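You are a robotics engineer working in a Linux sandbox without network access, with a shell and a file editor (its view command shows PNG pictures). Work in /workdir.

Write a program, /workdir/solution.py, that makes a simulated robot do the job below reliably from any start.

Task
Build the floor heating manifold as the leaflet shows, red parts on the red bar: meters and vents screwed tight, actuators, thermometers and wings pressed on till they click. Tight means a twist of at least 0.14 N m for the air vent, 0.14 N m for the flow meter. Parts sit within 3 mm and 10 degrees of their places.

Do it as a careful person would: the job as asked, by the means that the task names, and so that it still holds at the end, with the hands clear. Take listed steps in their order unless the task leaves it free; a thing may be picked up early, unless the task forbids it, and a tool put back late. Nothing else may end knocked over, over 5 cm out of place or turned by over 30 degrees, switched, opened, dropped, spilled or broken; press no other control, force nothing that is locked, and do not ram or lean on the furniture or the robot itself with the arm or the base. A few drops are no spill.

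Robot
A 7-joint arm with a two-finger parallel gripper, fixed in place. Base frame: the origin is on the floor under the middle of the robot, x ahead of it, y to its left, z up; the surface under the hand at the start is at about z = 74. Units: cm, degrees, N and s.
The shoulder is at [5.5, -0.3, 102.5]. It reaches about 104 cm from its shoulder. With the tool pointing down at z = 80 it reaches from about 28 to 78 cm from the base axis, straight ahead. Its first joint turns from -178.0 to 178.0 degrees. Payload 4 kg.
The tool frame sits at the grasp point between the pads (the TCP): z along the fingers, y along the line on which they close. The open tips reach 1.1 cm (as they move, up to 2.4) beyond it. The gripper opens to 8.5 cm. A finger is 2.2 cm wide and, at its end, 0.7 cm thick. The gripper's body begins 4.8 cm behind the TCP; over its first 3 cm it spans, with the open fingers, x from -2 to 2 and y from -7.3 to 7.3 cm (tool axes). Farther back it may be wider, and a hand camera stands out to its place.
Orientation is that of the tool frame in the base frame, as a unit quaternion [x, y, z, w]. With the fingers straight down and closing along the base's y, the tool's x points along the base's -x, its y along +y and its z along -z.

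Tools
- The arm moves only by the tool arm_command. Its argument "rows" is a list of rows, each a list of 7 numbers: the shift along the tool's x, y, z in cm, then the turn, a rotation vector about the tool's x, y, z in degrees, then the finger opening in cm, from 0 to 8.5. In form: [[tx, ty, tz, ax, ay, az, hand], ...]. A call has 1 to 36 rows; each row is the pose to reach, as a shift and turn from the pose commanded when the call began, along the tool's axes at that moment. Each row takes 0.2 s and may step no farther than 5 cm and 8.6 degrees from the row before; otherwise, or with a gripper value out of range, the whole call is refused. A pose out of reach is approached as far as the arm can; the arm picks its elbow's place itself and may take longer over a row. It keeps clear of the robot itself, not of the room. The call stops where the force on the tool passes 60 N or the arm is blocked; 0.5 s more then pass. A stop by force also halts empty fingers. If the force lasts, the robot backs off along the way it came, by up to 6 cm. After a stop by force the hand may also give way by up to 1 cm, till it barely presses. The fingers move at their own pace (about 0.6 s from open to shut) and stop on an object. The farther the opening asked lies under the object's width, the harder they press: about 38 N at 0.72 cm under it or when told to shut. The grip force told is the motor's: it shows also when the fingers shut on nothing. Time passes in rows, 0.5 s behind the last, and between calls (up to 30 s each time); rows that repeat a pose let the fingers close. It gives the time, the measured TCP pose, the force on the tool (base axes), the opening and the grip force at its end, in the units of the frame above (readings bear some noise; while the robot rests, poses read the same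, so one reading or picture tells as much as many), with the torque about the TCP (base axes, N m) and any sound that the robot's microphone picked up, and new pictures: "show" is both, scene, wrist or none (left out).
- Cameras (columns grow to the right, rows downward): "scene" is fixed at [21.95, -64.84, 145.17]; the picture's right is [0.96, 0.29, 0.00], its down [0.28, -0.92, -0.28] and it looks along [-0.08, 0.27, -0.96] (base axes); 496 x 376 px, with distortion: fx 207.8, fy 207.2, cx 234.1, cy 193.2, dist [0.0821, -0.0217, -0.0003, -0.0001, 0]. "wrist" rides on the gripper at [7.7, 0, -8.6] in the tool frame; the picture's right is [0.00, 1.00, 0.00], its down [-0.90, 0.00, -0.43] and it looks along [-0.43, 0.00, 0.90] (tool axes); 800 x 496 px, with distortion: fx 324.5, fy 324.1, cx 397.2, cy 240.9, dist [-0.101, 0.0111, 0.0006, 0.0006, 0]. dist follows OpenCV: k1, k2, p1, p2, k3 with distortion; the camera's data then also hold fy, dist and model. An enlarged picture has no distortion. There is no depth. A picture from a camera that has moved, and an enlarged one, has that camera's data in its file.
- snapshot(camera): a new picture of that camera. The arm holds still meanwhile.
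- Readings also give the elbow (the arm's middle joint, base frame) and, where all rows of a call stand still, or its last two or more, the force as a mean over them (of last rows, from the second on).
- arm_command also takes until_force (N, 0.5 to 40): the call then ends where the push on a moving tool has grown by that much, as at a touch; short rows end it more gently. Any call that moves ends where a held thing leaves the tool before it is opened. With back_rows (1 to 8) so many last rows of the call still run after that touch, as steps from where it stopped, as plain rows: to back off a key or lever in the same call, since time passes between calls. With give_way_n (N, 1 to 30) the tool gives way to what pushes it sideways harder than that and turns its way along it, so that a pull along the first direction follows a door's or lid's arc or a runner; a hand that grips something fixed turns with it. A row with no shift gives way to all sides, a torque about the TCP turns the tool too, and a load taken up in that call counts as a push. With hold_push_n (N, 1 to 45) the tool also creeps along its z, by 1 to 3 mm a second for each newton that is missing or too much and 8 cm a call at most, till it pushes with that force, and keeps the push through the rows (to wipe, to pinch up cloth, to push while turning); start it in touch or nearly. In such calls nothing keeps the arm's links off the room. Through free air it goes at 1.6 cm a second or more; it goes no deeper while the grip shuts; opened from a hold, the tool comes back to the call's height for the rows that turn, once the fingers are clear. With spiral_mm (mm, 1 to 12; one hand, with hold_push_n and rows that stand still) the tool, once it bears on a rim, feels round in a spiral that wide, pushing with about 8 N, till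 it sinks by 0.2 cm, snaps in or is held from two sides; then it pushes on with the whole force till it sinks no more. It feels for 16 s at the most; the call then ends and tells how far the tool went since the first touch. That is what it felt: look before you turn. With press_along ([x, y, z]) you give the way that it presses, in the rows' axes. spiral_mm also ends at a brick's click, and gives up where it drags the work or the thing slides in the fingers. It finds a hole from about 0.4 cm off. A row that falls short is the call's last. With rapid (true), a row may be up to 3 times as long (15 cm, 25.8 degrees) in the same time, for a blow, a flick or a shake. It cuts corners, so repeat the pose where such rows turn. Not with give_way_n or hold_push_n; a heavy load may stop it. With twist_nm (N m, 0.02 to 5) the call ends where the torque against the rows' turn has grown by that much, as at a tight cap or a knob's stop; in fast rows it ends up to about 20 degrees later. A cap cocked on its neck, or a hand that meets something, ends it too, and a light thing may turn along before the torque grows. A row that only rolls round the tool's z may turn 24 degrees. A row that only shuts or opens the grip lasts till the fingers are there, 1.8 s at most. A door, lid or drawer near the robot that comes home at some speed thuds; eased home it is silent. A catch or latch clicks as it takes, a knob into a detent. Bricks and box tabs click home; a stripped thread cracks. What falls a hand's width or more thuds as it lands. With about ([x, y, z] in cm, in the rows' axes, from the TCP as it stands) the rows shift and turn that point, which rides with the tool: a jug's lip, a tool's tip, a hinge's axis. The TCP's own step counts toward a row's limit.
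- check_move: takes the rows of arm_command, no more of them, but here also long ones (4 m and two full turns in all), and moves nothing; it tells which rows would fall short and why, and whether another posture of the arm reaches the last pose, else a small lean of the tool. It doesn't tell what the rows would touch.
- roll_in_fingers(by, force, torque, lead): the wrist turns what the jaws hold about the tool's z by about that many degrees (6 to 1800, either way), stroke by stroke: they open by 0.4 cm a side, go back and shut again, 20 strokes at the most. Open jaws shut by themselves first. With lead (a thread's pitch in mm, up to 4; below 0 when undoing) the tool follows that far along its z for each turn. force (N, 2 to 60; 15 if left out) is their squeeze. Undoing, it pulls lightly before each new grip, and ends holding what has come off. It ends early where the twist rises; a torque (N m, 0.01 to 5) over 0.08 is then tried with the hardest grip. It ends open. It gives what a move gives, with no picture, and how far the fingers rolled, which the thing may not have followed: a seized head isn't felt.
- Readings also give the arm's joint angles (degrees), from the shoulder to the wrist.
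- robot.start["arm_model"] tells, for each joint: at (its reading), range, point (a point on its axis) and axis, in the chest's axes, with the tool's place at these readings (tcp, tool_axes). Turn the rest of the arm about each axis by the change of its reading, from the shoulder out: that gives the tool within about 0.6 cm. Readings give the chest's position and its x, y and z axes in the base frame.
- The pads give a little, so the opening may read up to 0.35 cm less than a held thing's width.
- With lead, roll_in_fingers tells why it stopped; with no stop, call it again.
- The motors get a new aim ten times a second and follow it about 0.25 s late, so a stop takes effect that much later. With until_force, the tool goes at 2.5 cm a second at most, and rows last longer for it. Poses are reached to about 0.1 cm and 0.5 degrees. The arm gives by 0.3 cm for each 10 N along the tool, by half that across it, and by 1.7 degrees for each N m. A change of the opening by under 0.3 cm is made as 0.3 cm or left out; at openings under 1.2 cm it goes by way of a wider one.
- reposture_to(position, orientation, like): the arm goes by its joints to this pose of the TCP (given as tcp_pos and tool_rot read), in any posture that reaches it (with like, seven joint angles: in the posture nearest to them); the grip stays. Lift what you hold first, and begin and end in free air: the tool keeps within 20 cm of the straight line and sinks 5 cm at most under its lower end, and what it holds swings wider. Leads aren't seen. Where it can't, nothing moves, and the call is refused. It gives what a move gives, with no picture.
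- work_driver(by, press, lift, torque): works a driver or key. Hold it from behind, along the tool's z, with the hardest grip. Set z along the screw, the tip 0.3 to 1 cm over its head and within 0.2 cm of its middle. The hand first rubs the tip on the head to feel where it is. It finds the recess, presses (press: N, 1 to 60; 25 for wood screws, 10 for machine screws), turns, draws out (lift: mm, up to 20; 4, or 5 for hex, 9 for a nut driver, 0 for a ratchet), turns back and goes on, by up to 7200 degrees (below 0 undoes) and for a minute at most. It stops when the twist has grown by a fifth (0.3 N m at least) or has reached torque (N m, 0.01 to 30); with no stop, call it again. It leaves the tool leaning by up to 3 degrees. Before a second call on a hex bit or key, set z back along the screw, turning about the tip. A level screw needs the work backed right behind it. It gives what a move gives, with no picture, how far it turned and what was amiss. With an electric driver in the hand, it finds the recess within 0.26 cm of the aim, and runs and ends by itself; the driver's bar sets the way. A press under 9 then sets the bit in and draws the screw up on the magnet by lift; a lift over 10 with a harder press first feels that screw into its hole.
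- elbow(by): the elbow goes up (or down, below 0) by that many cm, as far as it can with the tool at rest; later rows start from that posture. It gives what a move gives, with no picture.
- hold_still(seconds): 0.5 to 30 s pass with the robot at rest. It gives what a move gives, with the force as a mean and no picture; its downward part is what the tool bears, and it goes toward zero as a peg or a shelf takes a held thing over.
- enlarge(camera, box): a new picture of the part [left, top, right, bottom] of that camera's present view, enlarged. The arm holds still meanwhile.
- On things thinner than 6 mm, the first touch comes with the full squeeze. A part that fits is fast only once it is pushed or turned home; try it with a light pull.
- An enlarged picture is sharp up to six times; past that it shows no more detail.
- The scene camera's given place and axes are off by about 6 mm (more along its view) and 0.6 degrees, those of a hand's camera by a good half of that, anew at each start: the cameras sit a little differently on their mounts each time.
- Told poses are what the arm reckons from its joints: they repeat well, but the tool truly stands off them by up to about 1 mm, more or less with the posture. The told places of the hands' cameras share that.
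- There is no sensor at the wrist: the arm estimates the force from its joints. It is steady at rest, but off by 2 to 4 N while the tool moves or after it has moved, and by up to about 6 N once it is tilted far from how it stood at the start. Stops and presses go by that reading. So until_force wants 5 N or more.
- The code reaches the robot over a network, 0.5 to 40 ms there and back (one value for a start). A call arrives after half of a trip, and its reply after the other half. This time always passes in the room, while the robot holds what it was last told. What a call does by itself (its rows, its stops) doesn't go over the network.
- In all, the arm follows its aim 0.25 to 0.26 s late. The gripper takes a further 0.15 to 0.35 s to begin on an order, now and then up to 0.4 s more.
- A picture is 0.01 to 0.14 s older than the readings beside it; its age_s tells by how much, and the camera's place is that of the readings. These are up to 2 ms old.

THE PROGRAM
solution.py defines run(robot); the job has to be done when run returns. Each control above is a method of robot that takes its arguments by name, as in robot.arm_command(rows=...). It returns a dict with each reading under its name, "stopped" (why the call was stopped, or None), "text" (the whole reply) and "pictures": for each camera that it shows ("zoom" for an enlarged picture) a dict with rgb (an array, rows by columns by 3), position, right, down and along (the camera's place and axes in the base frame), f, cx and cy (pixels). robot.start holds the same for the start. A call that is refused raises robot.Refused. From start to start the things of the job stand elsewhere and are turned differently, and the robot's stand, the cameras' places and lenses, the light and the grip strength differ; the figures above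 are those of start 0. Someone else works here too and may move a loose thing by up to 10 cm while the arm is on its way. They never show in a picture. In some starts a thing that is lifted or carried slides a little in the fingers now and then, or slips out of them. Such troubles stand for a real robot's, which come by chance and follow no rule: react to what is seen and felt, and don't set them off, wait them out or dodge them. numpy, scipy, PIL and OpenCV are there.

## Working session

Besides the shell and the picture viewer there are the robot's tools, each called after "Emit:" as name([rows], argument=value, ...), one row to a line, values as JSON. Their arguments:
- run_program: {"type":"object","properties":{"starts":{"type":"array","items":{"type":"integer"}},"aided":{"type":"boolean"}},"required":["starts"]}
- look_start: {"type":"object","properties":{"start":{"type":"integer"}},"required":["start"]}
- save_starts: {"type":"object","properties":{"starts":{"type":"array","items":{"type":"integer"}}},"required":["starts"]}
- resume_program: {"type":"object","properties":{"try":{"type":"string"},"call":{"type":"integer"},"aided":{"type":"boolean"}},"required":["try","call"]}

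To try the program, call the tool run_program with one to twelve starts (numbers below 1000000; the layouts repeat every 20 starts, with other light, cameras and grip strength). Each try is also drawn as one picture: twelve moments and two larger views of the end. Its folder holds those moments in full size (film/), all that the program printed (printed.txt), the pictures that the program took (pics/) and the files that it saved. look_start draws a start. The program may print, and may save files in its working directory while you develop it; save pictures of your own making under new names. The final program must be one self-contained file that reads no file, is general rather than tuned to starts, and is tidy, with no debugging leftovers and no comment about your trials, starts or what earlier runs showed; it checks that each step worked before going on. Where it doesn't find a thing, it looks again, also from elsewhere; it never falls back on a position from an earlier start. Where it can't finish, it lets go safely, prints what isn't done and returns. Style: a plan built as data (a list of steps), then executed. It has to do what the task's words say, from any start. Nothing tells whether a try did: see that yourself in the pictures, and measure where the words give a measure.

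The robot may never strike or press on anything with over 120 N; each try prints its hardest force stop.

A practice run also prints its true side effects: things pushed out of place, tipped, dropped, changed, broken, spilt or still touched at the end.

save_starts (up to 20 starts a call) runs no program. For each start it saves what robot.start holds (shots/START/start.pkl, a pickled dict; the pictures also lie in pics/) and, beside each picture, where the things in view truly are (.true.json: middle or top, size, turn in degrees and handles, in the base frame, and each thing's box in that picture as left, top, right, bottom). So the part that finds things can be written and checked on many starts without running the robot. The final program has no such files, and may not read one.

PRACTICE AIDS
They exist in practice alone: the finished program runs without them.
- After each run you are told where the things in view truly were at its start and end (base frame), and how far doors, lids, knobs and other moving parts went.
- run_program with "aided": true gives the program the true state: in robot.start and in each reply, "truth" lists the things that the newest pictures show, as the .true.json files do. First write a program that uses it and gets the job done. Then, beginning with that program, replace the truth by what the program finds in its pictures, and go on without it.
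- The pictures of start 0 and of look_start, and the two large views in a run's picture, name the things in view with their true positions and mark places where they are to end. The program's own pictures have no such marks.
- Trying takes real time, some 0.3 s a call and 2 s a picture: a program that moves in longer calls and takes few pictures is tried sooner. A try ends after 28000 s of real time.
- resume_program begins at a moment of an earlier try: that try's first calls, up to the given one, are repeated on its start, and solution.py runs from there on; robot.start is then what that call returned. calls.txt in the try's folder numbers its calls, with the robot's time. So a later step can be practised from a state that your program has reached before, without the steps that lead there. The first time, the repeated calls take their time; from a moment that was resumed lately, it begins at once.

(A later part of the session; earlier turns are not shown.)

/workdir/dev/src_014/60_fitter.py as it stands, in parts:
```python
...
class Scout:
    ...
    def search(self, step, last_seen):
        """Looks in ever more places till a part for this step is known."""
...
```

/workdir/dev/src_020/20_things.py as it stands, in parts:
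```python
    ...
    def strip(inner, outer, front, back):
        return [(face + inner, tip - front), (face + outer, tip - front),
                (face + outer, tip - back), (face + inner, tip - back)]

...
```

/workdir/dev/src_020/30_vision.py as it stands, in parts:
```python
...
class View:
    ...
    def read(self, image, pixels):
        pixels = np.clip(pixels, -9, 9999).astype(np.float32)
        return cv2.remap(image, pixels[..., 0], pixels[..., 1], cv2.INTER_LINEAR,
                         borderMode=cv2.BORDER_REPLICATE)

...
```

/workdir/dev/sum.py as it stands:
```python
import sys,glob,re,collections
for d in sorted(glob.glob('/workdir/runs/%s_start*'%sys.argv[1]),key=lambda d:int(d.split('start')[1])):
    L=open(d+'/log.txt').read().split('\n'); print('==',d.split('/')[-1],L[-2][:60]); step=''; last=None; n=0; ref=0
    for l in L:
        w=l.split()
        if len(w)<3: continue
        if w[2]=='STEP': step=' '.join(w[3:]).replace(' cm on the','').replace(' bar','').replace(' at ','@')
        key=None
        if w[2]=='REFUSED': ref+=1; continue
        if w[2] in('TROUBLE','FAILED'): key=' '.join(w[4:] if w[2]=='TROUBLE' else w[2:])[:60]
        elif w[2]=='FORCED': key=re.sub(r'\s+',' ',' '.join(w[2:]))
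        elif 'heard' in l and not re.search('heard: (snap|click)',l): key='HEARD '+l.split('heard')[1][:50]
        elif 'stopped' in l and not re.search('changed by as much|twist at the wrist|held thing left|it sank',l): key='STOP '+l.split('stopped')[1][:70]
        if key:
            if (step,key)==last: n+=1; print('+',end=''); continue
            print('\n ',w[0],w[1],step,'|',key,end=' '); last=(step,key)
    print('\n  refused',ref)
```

Emit:
run_program(starts=[45,52,53,54,55,56,57,58,59,68,60,63], aided=false)

```text
start 45: the program ran to its end; ended at 1968 s after 800 calls; force stops 0; side effects: none; picture: runs/022_start45/film.png
truly, at the start (base frame, cm): heating manifold middle [53.2, -7.3, 78.1], turned -88.0 degrees; locking ring middle [54.9, 30.9, 75.2], turned -92.0 degrees; valve insert middle [48.4, -31.9, 76.1], turned 54.0 degrees; locking ring middle [45.9, 18.8, 75.2], turned 96.0 degrees; valve insert middle [50.3, -45.3, 76.0], turned 99.0 degrees; valve insert middle [57.9, -46.9, 76.0], turned -18.0 degrees; locking ring middle [50.6, 29.6, 75.2], turned -93.0 degrees; air vent middle [42.2, 30.2, 76.2], turned -78.0 degrees; flow meter middle [64.9, 34.6, 75.6], turned -3.0 degrees; pipe thermometer middle [39.6, 21.6, 76.0], turned 14.0 degrees; air vent middle [39.4, -40.2, 77.4], turned -142.0 degrees; pipe thermometer middle [51.1, -51.4, 76.0], turned 64.0 degrees; valve actuator middle [44.7, -50.3, 76.6], turned 77.0 degrees; valve wing middle [67.4, -44.7, 74.9], turned 114.0 degrees; valve actuator middle [58.0, -32.5, 77.4], turned -90.0 degrees; flow meter middle [58.0, 24.5, 77.7], turned -90.0 degrees
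truly, at the end (base frame, cm): heating manifold middle [53.1, -7.5, 78.1], turned -88.0 degrees; locking ring middle [48.2, -10.1, 83.9], turned -61.0 degrees; locking ring middle [48.1, -5.1, 83.9], turned -14.0 degrees; locking ring middle [48.3, -15.1, 83.9], turned 165.0 degrees; air vent middle [58.5, -20.3, 83.8], turned -112.0 degrees; flow meter middle [48.2, -10.1, 84.0], turned 19.0 degrees; pipe thermometer middle [47.9, 0.4, 82.3], turned -89.0 degrees; air vent middle [48.5, -20.6, 83.8], turned -124.0 degrees; pipe thermometer middle [57.9, 0.7, 82.3], turned -88.0 degrees; valve actuator middle [58.3, -14.8, 83.6], turned -151.0 degrees; valve wing middle [57.8, 6.2, 82.4], turned -88.0 degrees; valve actuator middle [58.1, -4.8, 83.6], turned -56.0 degrees; flow meter middle [48.1, -5.1, 84.0], turned -120.0 degrees; valve wing middle [47.8, 5.9, 82.4], turned -88.0 degrees; valve actuator middle [58.2, -9.8, 83.6], turned -155.0 degrees; flow meter middle [48.3, -15.1, 84.0], turned 50.0 degrees

start 52: the program ran to its end; ended at 2048 s after 866 calls; force stops 0; side effects: none; picture: runs/022_start52/film.png
truly, at the start (base frame, cm): heating manifold middle [58.0, 0.1, 78.1], turned 171.0 degrees; locking ring middle [53.2, 40.7, 75.2], turned 12.0 degrees; valve insert middle [47.9, -30.1, 76.0], turned 36.0 degrees; locking ring middle [63.5, 24.8, 75.2], turned -164.0 degrees; valve insert middle [61.6, -38.2, 76.0], turned 82.0 degrees; valve insert middle [54.4, -39.3, 76.0], turned -144.0 degrees; locking ring middle [71.9, 27.4, 74.6], turned 6.0 degrees; air vent middle [53.7, 21.9, 76.2], turned -21.0 degrees; flow meter middle [60.4, 37.7, 75.7], turned -75.0 degrees; pipe thermometer middle [71.2, 33.0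, 75.4], turned -179.0 degrees; air vent middle [44.9, -36.9, 76.2], turned -177.0 degrees; pipe thermometer middle [47.7, -23.7, 76.0], turned -29.0 degrees; valve actuator middle [63.0, -43.5, 77.4], turned -90.0 degrees; valve wing middle [69.1, -41.4, 75.1], turned -68.0 degrees; valve actuator middle [65.0, -26.1, 76.6], turned -48.0 degrees; flow meter middle [70.9, 39.5, 75.1], turned 156.0 degrees
truly, at the end (base frame, cm): heating manifold middle [58.0, 0.5, 78.1], turned 171.0 degrees; locking ring middle [51.4, 6.6, 83.9], turned -62.0 degrees; locking ring middle [61.2, 5.0, 83.9], turned 136.0 degrees; locking ring middle [56.3, 5.8, 83.9], turned -24.0 degrees; air vent middle [44.4, -2.5, 83.8], turned -75.0 degrees; flow meter middle [56.3, 5.8, 84.0], turned -117.0 degrees; pipe thermometer middle [66.7, 4.2, 82.3], turned 171.0 degrees; air vent middle [45.9, 7.4, 83.8], turned 119.0 degrees; pipe thermometer middle [65.2, -5.7, 82.3], turned 171.0 degrees; valve actuator middle [59.7, -4.9, 83.6], turned -76.0 degrees; valve wing middle [70.6, -6.5, 82.4], turned 172.0 degrees; valve actuator middle [54.8, -4.1, 83.6], turned 76.0 degrees; flow meter middle [51.4, 6.5, 84.0], turned 71.0 degrees; valve wing middle [72.1, 3.3, 82.4], turned -9.0 degrees; valve actuator middle [49.9, -3.3, 83.6], turned 81.0 degrees; flow meter middle [61.3, 5.0, 84.0], turned 120.0 degrees

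start 53: the program ran to its end; ended at 2105 s after 886 calls; force stops 0; side effects: none; picture: runs/022_start53/film.png
truly, at the start (base frame, cm): heating manifold middle [51.2, -0.9, 78.1], turned 174.0 degrees; locking ring middle [67.1, 36.0, 74.6], turned 78.0 degrees; valve insert middle [53.3, -18.8, 76.0], turned -66.0 degrees; locking ring middle [56.6, 37.6, 75.2], turned -18.0 degrees; valve insert middle [54.4, -35.8, 76.0], turned 60.0 degrees; valve insert middle [53.2, -28.0, 76.0], turned 6.0 degrees; locking ring middle [48.8, 26.4, 75.2], turned -89.0 degrees; air vent middle [39.7, 38.5, 76.2], turned 1.0 degrees; flow meter middle [50.9, 34.3, 75.7], turned 10.0 degrees; pipe thermometer middle [41.3, 26.3, 76.0], turned -89.0 degrees; air vent middle [66.6, -26.6, 75.6], turned 13.0 degrees; pipe thermometer middle [35.7, -40.7, 75.5], turned -162.0 degrees; valve actuator middle [59.8, -39.8, 76.6], turned 74.0 degrees; valve wing middle [64.6, -32.0, 75.0], turned -168.0 degrees; valve actuator middle [58.8, -22.2, 76.6], turned -124.0 degrees; flow meter middle [68.0, 45.1, 75.2], turned -15.0 degrees
truly, at the end (base frame, cm): heating manifold middle [51.3, -0.9, 78.1], turned 174.0 degrees; locking ring middle [44.4, 4.8, 83.9], turned 25.0 degrees; locking ring middle [49.4, 4.3, 83.9], turned -76.0 degrees; locking ring middle [54.4, 3.8, 83.9], turned -107.0 degrees; air vent middle [38.9, 5.4, 83.8], turned 58.0 degrees; flow meter middle [54.3, 3.8, 84.0], turned -116.0 degrees; pipe thermometer middle [59.8, 3.2, 82.3], turned 174.0 degrees; air vent middle [37.9, -4.6, 83.8], turned -86.0 degrees; pipe thermometer middle [58.7, -6.7, 82.3], turned 174.0 degrees; valve actuator middle [48.3, -5.6, 83.6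], turned -144.0 degrees; valve wing middle [64.2, -7.3, 82.4], turned 174.0 degrees; valve actuator middle [43.3, -5.1, 83.6], turned -93.0 degrees; flow meter middle [44.3, 4.8, 84.0], turned -128.0 degrees; valve wing middle [65.2, 2.7, 82.4], turned 174.0 degrees; valve actuator middle [53.3, -6.1, 83.6], turned -62.0 degrees; flow meter middle [49.3, 4.3, 84.0], turned -70.0 degrees

start 54: the program ran to its end; ended at 2329 s after 1006 calls; force stops 0; side effects: none; picture: runs/022_start54/film.png
truly, at the start (base frame, cm): heating manifold middle [40.8, 36.7, 78.1], turned -49.0 degrees; locking ring middle [25.4, 59.2, 75.2], turned -139.0 degrees; valve insert middle [40.4, 13.9, 75.1], turned 48.0 degrees; locking ring middle [11.9, 58.2, 75.2], turned -74.0 degrees; valve insert middle [56.7, 12.7, 76.0], turned 140.0 degrees; valve insert middle [60.9, 14.1, 76.0], turned -124.0 degrees; locking ring middle [23.3, 71.5, 74.6], turned -164.0 degrees; air vent middle [12.3, 50.5, 76.2], turned -23.0 degrees; flow meter middle [10.8, 69.3, 75.9], turned -3.0 degrees; pipe thermometer middle [15.2, 45.6, 76.0], turned -45.0 degrees; air vent middle [67.2, 28.0, 75.6], turned -3.0 degrees; pipe thermometer middle [53.9, 19.5, 76.0], turned -154.0 degrees; valve actuator middle [74.4, 10.8, 76.6], turned -174.0 degrees; valve wing middle [71.1, 23.8, 74.9], turned 42.0 degrees; valve actuator middle [60.5, 21.6, 77.4], turned -45.0 degrees; flow meter middle [16.6, 75.4, 75.6], turned 10.0 degrees
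truly, at the end (base frame, cm): heating manifold middle [40.8, 36.8, 78.1], turned -49.0 degrees; locking ring middle [38.6, 31.7, 83.9], turned 165.0 degrees; locking ring middle [35.4, 35.4, 83.9], turned -51.0 degrees; locking ring middle [41.9, 27.9, 83.9], turned -96.0 degrees; air vent middle [45.5, 23.7, 83.8], turned 21.0 degrees; flow meter middle [38.6, 31.6, 84.0], turned 168.0 degrees; pipe thermometer middle [31.8, 39.6, 82.3], turned -50.0 degrees; air vent middle [53.1, 30.2, 83.8], turned -11.0 degrees; pipe thermometer middle [39.3, 46.1, 82.3], turned -49.0 degrees; valve actuator middle [46.2, 38.2, 83.6], turned 21.0 degrees; valve wing middle [35.7, 50.3, 82.4], turned -49.0 degrees; valve actuator middle [42.9, 41.9, 83.6], turned -13.0 degrees; flow meter middle [41.9, 27.8, 84.0], turned 153.0 degrees; valve wing middle [28.2, 43.7, 82.4], turned -49.0 degrees; valve actuator middle [49.5, 34.4, 83.6], turned 84.0 degrees; flow meter middle [35.4, 35.4, 84.0], turned -3.0 degrees

start 55: the program ran to its end; ended at 2237 s after 939 calls; force stops 0; side effects: none; picture: runs/022_start55/film.png
truly, at the start (base frame, cm): heating manifold middle [30.3, -48.3, 78.1], turned -138.0 degrees; locking ring middle [55.9, -18.6, 75.2], turned 38.0 degrees; valve insert middle [12.7, -65.8, 76.1], turned -135.0 degrees; locking ring middle [69.4, -30.2, 74.6], turned 172.0 degrees; valve insert middle [2.5, -68.5, 76.1], turned 137.0 degrees; valve insert middle [13.3, -76.2, 76.0], turned -100.0 degrees; locking ring middle [54.0, -26.3, 75.2], turned -9.0 degrees; air vent middle [43.4, -22.5, 76.2], turned -72.0 degrees; flow meter middle [60.7, -23.2, 75.7], turned 74.0 degrees; pipe thermometer middle [48.8, -30.8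, 76.0], turned -63.0 degrees; air vent middle [1.7, -62.7, 76.2], turned -34.0 degrees; pipe thermometer middle [8.0, -63.9, 76.0], turned 37.0 degrees; valve actuator middle [6.7, -82.4, 77.4], turned -135.0 degrees; valve wing middle [-2.8, -66.6, 75.5], turned 142.0 degrees; valve actuator middle [20.3, -70.1, 76.6], turned -8.0 degrees; flow meter middle [58.0, -40.7, 75.6], turned -82.0 degrees
truly, at the end (base frame, cm): heating manifold middle [30.0, -48.1, 78.1], turned -138.0 degrees; locking ring middle [24.8, -46.0, 83.9], turned -13.0 degrees; locking ring middle [28.5, -42.7, 83.9], turned 105.0 degrees; locking ring middle [21.0, -49.3, 83.9], turned -161.0 degrees; air vent middle [16.9, -53.0, 83.8], turned -51.0 degrees; flow meter middle [24.8, -46.0, 84.0], turned -69.0 degrees; pipe thermometer middle [32.6, -39.0, 82.3], turned -138.0 degrees; air vent middle [23.5, -60.4, 83.8], turned 15.0 degrees; pipe thermometer middle [39.3, -46.5, 82.3], turned -139.0 degrees; valve actuator middle [35.1, -50.2, 83.6], turned 17.0 degrees; valve wing middle [43.4, -42.9, 82.4], turned 42.0 degrees; valve actuator middle [31.4, -53.5, 83.6], turned 37.0 degrees; flow meter middle [28.5, -42.7, 84.0], turned -63.0 degrees; valve wing middle [36.7, -35.4, 82.4], turned 42.0 degrees; valve actuator middle [27.7, -56.8, 83.6], turned 35.0 degrees; flow meter middle [21.0, -49.3, 84.0], turned 125.0 degrees

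start 56: the program ran to its end; ended at 2165 s after 916 calls; force stops 0; side effects: none; picture: runs/022_start56/film.png
truly, at the start (base frame, cm): heating manifold middle [31.4, -50.0, 78.1], turned -134.0 degrees; locking ring middle [56.6, -17.1, 75.2], turned 43.0 degrees; valve insert middle [7.6, -63.0, 76.1], turned -35.0 degrees; locking ring middle [54.5, -24.0, 75.2], turned 154.0 degrees; valve insert middle [11.2, -69.0, 76.0], turned -133.0 degrees; valve insert middle [15.1, -78.6, 76.0], turned -41.0 degrees; locking ring middle [59.9, -42.9, 74.6], turned -63.0 degrees; air vent middle [68.3, -34.2, 75.6], turned -54.0 degrees; flow meter middle [64.6, -21.2, 75.8], turned 28.0 degrees; pipe thermometer middle [41.2, -22.9, 76.0], turned -168.0 degrees; air vent middle [10.4, -76.1, 76.2], turned 170.0 degrees; pipe thermometer middle [3.5, -59.7, 76.0], turned 110.0 degrees; valve actuator middle [9.1, -83.4, 76.6], turned 55.0 degrees; valve wing middle [-3.9, -71.8, 75.7], turned -135.0 degrees; valve actuator middle [16.7, -66.0, 76.6], turned 106.0 degrees; flow meter middle [60.4, -28.8, 75.7], turned 162.0 degrees
truly, at the end (base frame, cm): heating manifold middle [31.4, -50.1, 78.1], turned -134.0 degrees; locking ring middle [22.6, -52.0, 83.9], turned -3.0 degrees; locking ring middle [29.5, -44.8, 83.9], turned 74.0 degrees; locking ring middle [26.0, -48.3, 83.9], turned -90.0 degrees; air vent middle [18.7, -56.0, 83.8], turned 20.0 degrees; flow meter middle [22.6, -52.0, 84.0], turned -80.0 degrees; pipe thermometer middle [33.3, -40.8, 82.3], turned -134.0 degrees; air vent middle [25.9, -62.9, 83.8], turned -32.0 degrees; pipe thermometer middle [40.5, -47.8, 82.3], turned -134.0 degrees; valve actuator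 middle [36.7, -51.7, 83.6], turned -165.0 degrees; valve wing middle [44.3, -43.8, 82.4], turned 46.0 degrees; valve actuator middle [33.2, -55.3, 83.6], turned -51.0 degrees; flow meter middle [26.0, -48.4, 84.0], turned -30.0 degrees; valve wing middle [37.1, -36.9, 82.4], turned 46.0 degrees; valve actuator middle [29.7, -58.9, 83.6], turned -31.0 degrees; flow meter middle [29.5, -44.8, 84.0], turned 54.0 degrees

start 57: the program ran to its end; ended at 2238 s after 960 calls; force stops 0; side effects: none; picture: runs/022_start57/film.png
truly, at the start (base frame, cm): heating manifold middle [33.8, -42.1, 78.1], turned -41.0 degrees; locking ring middle [70.6, -20.6, 74.6], turned -175.0 degrees; valve insert middle [12.7, -58.7, 76.1], turned -135.0 degrees; locking ring middle [57.3, -19.5, 75.2], turned 51.0 degrees; valve insert middle [17.3, -74.9, 75.4], turned 21.0 degrees; valve insert middle [-1.1, -66.6, 76.0], turned 158.0 degrees; locking ring middle [51.3, -17.3, 75.2], turned -24.0 degrees; air vent middle [61.6, -12.0, 76.2], turned -168.0 degrees; flow meter middle [67.3, -16.9, 75.9], turned 135.0 degrees; pipe thermometer middle [42.1, -18.7, 76.0], turned -135.0 degrees; air vent middle [1.8, -59.0, 77.5], turned -135.0 degrees; pipe thermometer middle [7.4, -53.4, 76.0], turned -135.0 degrees; valve actuator middle [6.7, -75.3, 77.4], turned -135.0 degrees; valve wing middle [-4.3, -62.0, 75.5], turned 80.0 degrees; valve actuator middle [17.3, -63.2, 76.6], turned 19.0 degrees; flow meter middle [67.8, -26.5, 75.2], turned -123.0 degrees
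truly, at the end (base frame, cm): heating manifold middle [34.0, -41.8, 78.1], turned -42.0 degrees; locking ring middle [36.2, -50.5, 83.9], turned 164.0 degrees; locking ring middle [32.5, -47.2, 83.9], turned 65.0 degrees; locking ring middle [28.8, -43.9, 83.9], turned -63.0 degrees; air vent middle [47.0, -46.8, 83.8], turned -71.0 degrees; flow meter middle [32.5, -47.2, 84.0], turned -123.0 degrees; pipe thermometer middle [24.7, -40.1, 82.3], turned -41.0 degrees; air vent middle [40.3, -54.2, 83.8], turned -84.0 degrees; pipe thermometer middle [31.4, -32.7, 82.3], turned -42.0 degrees; valve actuator middle [35.5, -36.4, 83.6], turned -108.0 degrees; valve wing middle [27.3, -29.0, 82.4], turned 138.0 degrees; valve actuator middle [42.9, -43.1, 83.6], turned 180.0 degrees; flow meter middle [36.2, -50.5, 84.0], turned 17.0 degrees; valve wing middle [20.6, -36.5, 82.4], turned -42.0 degrees; valve actuator middle [39.2, -39.7, 83.6], turned -114.0 degrees; flow meter middle [28.8, -43.8, 84.0], turned -6.0 degrees

start 58: the program ran to its end; ended at 2401 s after 1031 calls; force stops 0; side effects: none; picture: runs/022_start58/film.png
truly, at the start (base frame, cm): heating manifold middle [39.7, -35.5, 78.1], turned 43.0 degrees; locking ring middle [71.9, -8.1, 75.2], turned -77.0 degrees; valve insert middle [27.3, -53.5, 76.0], turned -72.0 degrees; locking ring middle [85.0, -18.9, 74.6], turned 11.0 degrees; valve insert middle [21.3, -56.7, 76.1], turned 76.0 degrees; valve insert middle [31.2, -70.1, 75.4], turned -54.0 degrees; locking ring middle [61.7, -22.6, 75.2], turned 81.0 degrees; air vent middle [64.2, -4.1, 76.2], turned -30.0 degrees; flow meter middle [57.5, -13.1, 75.8], turned -115.0 degrees; pipe thermometer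 middle [52.7, -15.2, 76.0], turned -135.0 degrees; air vent middle [12.8, -52.2, 76.2], turned -130.0 degrees; pipe thermometer middle [18.0, -49.9, 76.0], turned -135.0 degrees; valve actuator middle [17.3, -71.8, 77.4], turned -135.0 degrees; valve wing middle [5.8, -59.0, 75.5], turned -178.0 degrees; valve actuator middle [30.0, -61.5, 76.6], turned 143.0 degrees; flow meter middle [70.6, -34.0, 75.2], turned -43.0 degrees
truly, at the end (base frame, cm): heating manifold middle [39.7, -35.5, 78.1], turned 44.0 degrees; locking ring middle [44.9, -37.4, 83.9], turned -88.0 degrees; locking ring middle [48.6, -34.0, 83.9], turned -13.0 degrees; locking ring middle [41.3, -40.8, 83.9], turned 73.0 degrees; air vent middle [52.5, -30.1, 83.8], turned 35.0 degrees; flow meter middle [41.3, -40.8, 84.0], turned -162.0 degrees; pipe thermometer middle [37.3, -44.6, 82.3], turned 43.0 degrees; air vent middle [45.6, -22.9, 83.8], turned -120.0 degrees; pipe thermometer middle [30.4, -37.3, 82.3], turned 43.0 degrees; valve actuator middle [34.4, -33.6, 83.6], turned -125.0 degrees; valve wing middle [26.4, -41.1, 82.4], turned 44.0 degrees; valve actuator middle [41.7, -26.7, 83.6], turned -102.0 degrees; flow meter middle [44.9, -37.4, 84.0], turned -64.0 degrees; valve wing middle [33.3, -48.4, 82.4], turned 44.0 degrees; valve actuator middle [38.0, -30.1, 83.6], turned 119.0 degrees; flow meter middle [48.5, -33.9, 84.0], turned -55.0 degrees

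start 59: the program ran to its end; ended at 2107 s after 878 calls; force stops 0; side effects: none; picture: runs/022_start59/film.png
truly, at the start (base frame, cm): heating manifold middle [31.8, -36.1, 78.1], turned -135.0 degrees; locking ring middle [48.1, -17.7, 75.2], turned -11.0 degrees; valve insert middle [14.2, -54.0, 76.0], turned 88.0 degrees; locking ring middle [50.3, -11.8, 75.2], turned 158.0 degrees; valve insert middle [1.4, -62.9, 76.1], turned -135.0 degrees; valve insert middle [8.0, -52.0, 76.0], turned 104.0 degrees; locking ring middle [65.2, -22.4, 74.6], turned 88.0 degrees; air vent middle [58.2, -9.4, 76.2], turned 45.0 degrees; flow meter middle [62.9, -13.7, 75.7], turned 101.0 degrees; pipe thermometer middle [41.9, -10.3, 76.0], turned -138.0 degrees; air vent middle [21.3, -72.2, 75.6], turned 138.0 degrees; pipe thermometer middle [-6.3, -61.0, 76.0], turned -113.0 degrees; valve actuator middle [8.0, -68.8, 76.6], turned 16.0 degrees; valve wing middle [3.9, -60.1, 75.5], turned -49.0 degrees; valve actuator middle [19.0, -58.7, 76.6], turned -71.0 degrees; flow meter middle [60.1, -17.5, 75.7], turned 139.0 degrees
truly, at the end (base frame, cm): heating manifold middle [31.5, -35.9, 78.1], turned -135.0 degrees; locking ring middle [22.6, -37.7, 83.9], turned -114.0 degrees; locking ring middle [29.7, -30.7, 83.9], turned 58.0 degrees; locking ring middle [26.2, -34.2, 83.9], turned -29.0 degrees; air vent middle [18.8, -41.6, 83.8], turned 47.0 degrees; flow meter middle [26.2, -34.1, 84.0], turned 46.0 degrees; pipe thermometer middle [33.6, -26.7, 82.3], turned -135.0 degrees; air vent middle [25.8, -48.6, 83.8], turned 108.0 degrees; pipe thermometer middle [40.7, -33.8, 82.3], turned -136.0 degrees; valve actuator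 middle [29.7, -44.7, 83.6], turned -174.0 degrees; valve wing middle [44.6, -29.9, 82.4], turned 45.0 degrees; valve actuator middle [33.3, -41.2, 83.6], turned 162.0 degrees; flow meter middle [22.7, -37.7, 84.0], turned -11.0 degrees; valve wing middle [37.5, -22.8, 82.4], turned 45.0 degrees; valve actuator middle [36.8, -37.7, 83.6], turned -100.0 degrees; flow meter middle [29.7, -30.6, 84.0], turned -19.0 degrees

start 68: the program ran to its end; ended at 2426 s after 1055 calls; force stops 0; side effects: none; picture: runs/022_start68/film.png
truly, at the start (base frame, cm): heating manifold middle [64.6, -2.9, 78.1], turned -94.0 degrees; locking ring middle [76.0, 30.4, 74.6], turned -29.0 degrees; valve insert middle [60.5, -27.5, 76.1], turned -90.0 degrees; locking ring middle [57.7, 36.3, 75.2], turned -109.0 degrees; valve insert middle [56.4, -40.2, 76.0], turned 93.0 degrees; valve insert middle [65.2, -38.4, 76.0], turned 56.0 degrees; locking ring middle [58.8, 23.5, 75.2], turned -90.0 degrees; air vent middle [52.9, 28.7, 76.2], turned 96.0 degrees; flow meter middle [63.7, 40.3, 75.7], turned 33.0 degrees; pipe thermometer middle [75.5, 24.1, 75.4], turned -110.0 degrees; air vent middle [70.9, -28.4, 76.2], turned 89.0 degrees; pipe thermometer middle [49.6, -27.4, 76.0], turned 51.0 degrees; valve actuator middle [68.0, -43.5, 77.4], turned -90.0 degrees; valve wing middle [53.0, -43.5, 75.7], turned -90.0 degrees; valve actuator middle [65.1, -28.0, 76.6], turned -1.0 degrees; flow meter middle [63.2, 30.6, 75.7], turned -30.0 degrees
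truly, at the end (base frame, cm): heating manifold middle [64.6, -2.9, 78.1], turned -94.0 degrees; locking ring middle [59.2, -10.1, 83.9], turned -154.0 degrees; locking ring middle [59.8, -0.2, 83.9], turned -140.0 degrees; locking ring middle [59.5, -5.1, 83.9], turned -45.0 degrees; air vent middle [58.8, -15.6, 83.8], turned 96.0 degrees; flow meter middle [59.5, -5.1, 84.0], turned 167.0 degrees; pipe thermometer middle [60.1, 5.4, 82.3], turned -94.0 degrees; air vent middle [68.8, -16.2, 83.8], turned 56.0 degrees; pipe thermometer middle [70.1, 4.7, 82.3], turned -94.0 degrees; valve actuator middle [69.8, -0.8, 83.6], turned -43.0 degrees; valve wing middle [70.5, 10.2, 82.4], turned -94.0 degrees; valve actuator middle [69.4, -5.8, 83.6], turned 28.0 degrees; flow meter middle [59.8, -0.1, 84.0], turned -74.0 degrees; valve wing middle [60.5, 10.9, 82.4], turned -94.0 degrees; valve actuator middle [69.1, -10.7, 83.6], turned 35.0 degrees; flow meter middle [59.1, -10.1, 84.0], turned 56.0 degrees

start 60: the program ran to its end; ended at 2159 s after 902 calls; force stops 0; side effects: none; picture: runs/022_start60/film.png
truly, at the start (base frame, cm): heating manifold middle [34.0, -44.9, 78.1], turned -134.0 degrees; locking ring middle [60.2, -18.7, 75.2], turned 127.0 degrees; valve insert middle [8.2, -58.3, 76.0], turned 91.0 degrees; locking ring middle [54.4, -9.9, 75.2], turned -119.0 degrees; valve insert middle [2.9, -67.1, 76.0], turned 16.0 degrees; valve insert middle [-0.7, -62.5, 76.0], turned -123.0 degrees; locking ring middle [47.0, -24.0, 75.2], turned -135.0 degrees; air vent middle [43.8, -13.0, 76.2], turned 163.0 degrees; flow meter middle [62.4, -31.8, 75.2], turned -169.0 degrees; pipe thermometer middle [41.7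, -18.8, 76.0], turned -135.0 degrees; air vent middle [24.0, -71.4, 75.6], turned 27.0 degrees; pipe thermometer middle [-8.2, -58.6, 75.5], turned -64.0 degrees; valve actuator middle [6.7, -75.3, 77.4], turned -135.0 degrees; valve wing middle [12.1, -73.6, 75.5], turned 136.0 degrees; valve actuator middle [17.0, -58.7, 76.6], turned 176.0 degrees; flow meter middle [54.9, -23.1, 75.8], turned 29.0 degrees
truly, at the end (base frame, cm): heating manifold middle [33.6, -44.7, 78.1], turned -134.0 degrees; locking ring middle [28.2, -43.1, 83.9], turned 38.0 degrees; locking ring middle [31.7, -39.4, 83.9], turned 129.0 degrees; locking ring middle [24.8, -46.7, 83.9], turned 177.0 degrees; air vent middle [21.1, -50.7, 83.8], turned -3.0 degrees; flow meter middle [28.3, -43.1, 84.0], turned 121.0 degrees; pipe thermometer middle [35.5, -35.4, 82.3], turned -134.0 degrees; air vent middle [28.3, -57.6, 83.8], turned 159.0 degrees; pipe thermometer middle [42.8, -42.3, 82.3], turned -134.0 degrees; valve actuator middle [39.0, -46.3, 83.6], turned -108.0 degrees; valve wing middle [46.6, -38.3, 82.4], turned -134.0 degrees; valve actuator middle [35.5, -49.9, 83.6], turned -176.0 degrees; flow meter middle [31.7, -39.4, 84.0], turned 12.0 degrees; valve wing middle [39.3, -31.5, 82.4], turned -134.0 degrees; valve actuator middle [32.1, -53.6, 83.6], turned 164.0 degrees; flow meter middle [24.8, -46.7, 84.0], turned 136.0 degrees

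start 63: the program ran to its end; ended at 2110 s after 916 calls; force stops 0; side effects: none; picture: runs/022_start63/film.png
truly, at the start (base frame, cm): heating manifold middle [57.6, 6.6, 78.1], turned -90.0 degrees; locking ring middle [50.4, 45.4, 75.2], turned 90.0 degrees; valve insert middle [58.1, -17.2, 76.0], turned 91.0 degrees; locking ring middle [70.9, 31.4, 74.6], turned -142.0 degrees; valve insert middle [55.5, -33.5, 76.1], turned -90.0 degrees; valve insert middle [52.4, -24.8, 76.0], turned 134.0 degrees; locking ring middle [55.5, 31.5, 75.2], turned -90.0 degrees; air vent middle [70.3, 48.3, 75.8], turned -16.0 degrees; flow meter middle [57.9, 36.4, 75.7], turned -37.0 degrees; pipe thermometer middle [48.0, 31.5, 76.0], turned -90.0 degrees; air vent middle [72.8, -18.6, 75.6], turned 68.0 degrees; pipe thermometer middle [51.0, -14.4, 76.0], turned -86.0 degrees; valve actuator middle [62.5, -36.0, 76.6], turned -66.0 degrees; valve wing middle [49.8, -30.9, 75.5], turned -69.0 degrees; valve actuator middle [63.0, -17.5, 77.4], turned -90.0 degrees; flow meter middle [60.5, 42.2, 75.7], turned 33.0 degrees
truly, at the end (base frame, cm): heating manifold middle [57.6, 6.7, 78.1], turned -90.0 degrees; locking ring middle [52.6, 4.3, 83.9], turned 72.0 degrees; locking ring middle [52.5, -0.7, 83.9], turned 121.0 degrees; locking ring middle [52.6, 9.3, 83.9], turned 179.0 degrees; air vent middle [62.5, -6.3, 83.8], turned -105.0 degrees; flow meter middle [52.6, 9.2, 84.0], turned 113.0 degrees; pipe thermometer middle [52.6, 14.7, 82.3], turned -91.0 degrees; air vent middle [52.5, -6.3, 83.8], turned -85.0 degrees; pipe thermometer middle [62.6, 14.7, 82.3], turned -91.0 degrees; valve actuator middle [62.5, -0.8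, 83.6], turned -29.0 degrees; valve wing middle [62.7, 20.2, 82.4], turned 89.0 degrees; valve actuator middle [62.6, 9.2, 83.6], turned -71.0 degrees; valve wing middle [52.7, 20.2, 82.4], turned 90.0 degrees; valve actuator middle [62.5, 4.2, 83.6], turned -172.0 degrees; flow meter middle [52.5, -0.8, 84.0], turned -110.0 degrees; supply parts board middle [55.5, 39.5, 74.8], turned -90.0 degrees
```

```bash
cd /workdir; python dev/sum.py 022 | grep -v -E "^$|refused 0" | cut -c1-150; cat > dev/ver.py <<'E'
import sys,glob,re
from collections import Counter
H=Counter()
for run in sorted(glob.glob('runs/%s_start*'%sys.argv[1])):
    T=open(run+'/log.txt').read().split(' STEP ')[1:]; out=[]
    for s in T:
        name=s.split('\n')[0]
        if 'meter at' in name and 'thermo' not in name or 'vent' in name:
            r=[l for l in s.split('\n') if '. roll' in l]; m=re.search(r'Tz (\S+)',r[-1]) if r else None
            out.append('T' if r and 'twist' in r[-1] else '?screw'); H[re.sub(r'[\d.]+','#',r[-1].split(']')[-1])[:110]]+=1
        elif re.search('actuator|thermo|wing',name): out.append('C' if re.search(r'heard.*(snap|click)',s) else '?'+name[:12])
    print(run[9:],''.join(out))
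    for l in open(run+'/log.txt'):
        for m in re.findall(r'heard[^\[]*?(?= stopped|$)|the \w+ leant.*',l.strip()): H[m[:70]]+=1
for k,v in H.most_common(): print(v,k)
E
python dev/ver.py 022; grep -h ". roll" runs/022_start52/log.txt | grep twist | cut -c1-260 | head -3
```

```text
== 022_start45  800 1968 END cpu 87 rss 292
== 022_start52  866 2048 END cpu 112 rss 289
  834 1996 blue wing@-16 blue | advance : the part slipped out 
== 022_start53  886 2105 END cpu 102 rss 291
== 022_start54  998 2329 END cpu 133 rss 290
  49 134 flow meter@-5 red | travel : the part slipped out +
  838 2050 red wing@-16 red | travel : the part slipped out 
  863 2092 red wing@-16 red | advance : the part slipped out 
  refused 8
== 022_start55  939 2237 END cpu 113 rss 288
  700 1840 actuator@5 blue | travel : the part slipped out 
  707 1849 actuator@5 blue | travel : the arm finds no way 
== 022_start56  916 2165 END cpu 113 rss 290
  367 996 valve insert@-5 blue | travel : the part slipped out 
== 022_start57  960 2238 END cpu 132 rss 292
  119 375 flow meter@0 red | travel : the part slipped out 
  151 431 flow meter@0 red | advance : the fingers met something on the way to the part 
  277 759 flow meter@5 red | travel : the part slipped out 
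  370 1021 locking ring@0 red | travel : the part slipped out 
  559 1432 air vent@10.5 blue | travel : the part slipped out 
== 022_start58 1031 2401 END cpu 150 rss 303
  178 482 flow meter@0 red | travel : the part slipped out 
  401 1115 locking ring@0 red | advance : the fingers missed the part 
  473 1229 valve insert@-5 blue | travel : the part slipped out 
  792 1987 actuator@5 blue | travel : the part slipped out +
  936 2246 red wing@-16 red | travel : the part slipped out 
== 022_start59  878 2106 END cpu 98 rss 291
== 022_start60  902 2159 END cpu 115 rss 290
  213 664 flow meter@5 red | advance : the part is not where it was 
== 022_start63  916 2110 END cpu 109 rss 289
== 022_start68 1055 2426 END cpu 159 rss 317
  175 474 flow meter@0 red | seat_load : the part has shifted in the fingers 
  577 1474 air vent@10.5 blue | HEARD : thud stopped: the held thing left the tool; the  
  577 1474 air vent@10.5 blue | travel : the part slipped out +
  739 1870 actuator@0 blue | travel : the part slipped out +
  973 2280 red wing@-16 red | advance : the part slipped out 
  1020 2364 blue wing@-16 blue | seat_load : the part has shifted in the fingers 
start45 TTTTTCCCCCCC
start52 TTTTTCCCCCCC
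start53 TTTTTCCCCCCC
start54 TTTTTCCCCCCC
start55 TTTTTCCCCCCC
start56 TTTTTCCCCCCC
start57 TTTTTCCCCCCC
start58 TTTTTCCCCCCC
start59 TTTTTCCCCCCC
start60 TTTTTCCCCCCC
start63 TTTTTCCCCCCC
start68 TTTTTCCCCCCC
84 heard: snap
60  fingers rolled: # strokes: # stopped: the twist at the wrist rose to the torque asked for
1 heard: thud
 125  385   . roll ('by', 100) ('force', 20) ('torque', 0.22) ('lead', 1.2) [61.29, 4.82, 84.54] F [-0.4, 0.0, 1.2] Tz -0.07 g 3.76 j [-6  6 57 20] fingers rolled: 21.0 strokes: 2 stopped: the twist at the wrist rose to the torque asked for
 218  660   . roll ('by', 100) ('force', 20) ('torque', 0.22) ('lead', 1.2) [56.37, 5.63, 84.57] F [0.1, -0.8, -0.3] Tz 0.11 g 3.72 j [-3  2 51  5] fingers rolled: 22.0 strokes: 2 stopped: the twist at the wrist rose to the torque asked for
 310  922   . roll ('by', 100) ('force', 20) ('torque', 0.22) ('lead', 1.2) [51.44, 6.44, 84.6] F [-0.9, 0.3, -0.1] Tz 0.03 g 3.76 j [-3  2 45  3] fingers rolled: 21.0 strokes: 2 stopped: the twist at the wrist rose to the torque asked for
```

```bash
cd /workdir; ls; cat dev/build.sh; wc -l dev/src/*.py; diff -r dev/src dev/src_020 && echo same
```

```text
dev
pics
runs
shots
solution.py
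start0
v
#!/bin/bash
cd /workdir; cat dev/src/*.py > solution.py
if [ "$1" != final ]; then cat dev/hooks.py >> solution.py; [ -n "$1" ] && echo "$1" >> solution.py; fi
python -c "import solution" && wc -l solution.py; rm -rf __pycache__
   120 dev/src/00_head.py
   184 dev/src/10_solid.py
   114 dev/src/20_things.py
   108 dev/src/25_plan.py
   329 dev/src/30_vision.py
   290 dev/src/35_search.py
    94 dev/src/40_kin.py
   380 dev/src/45_relief.py
   205 dev/src/50_arm.py
   504 dev/src/60_fitter.py
  2328 total
same
```

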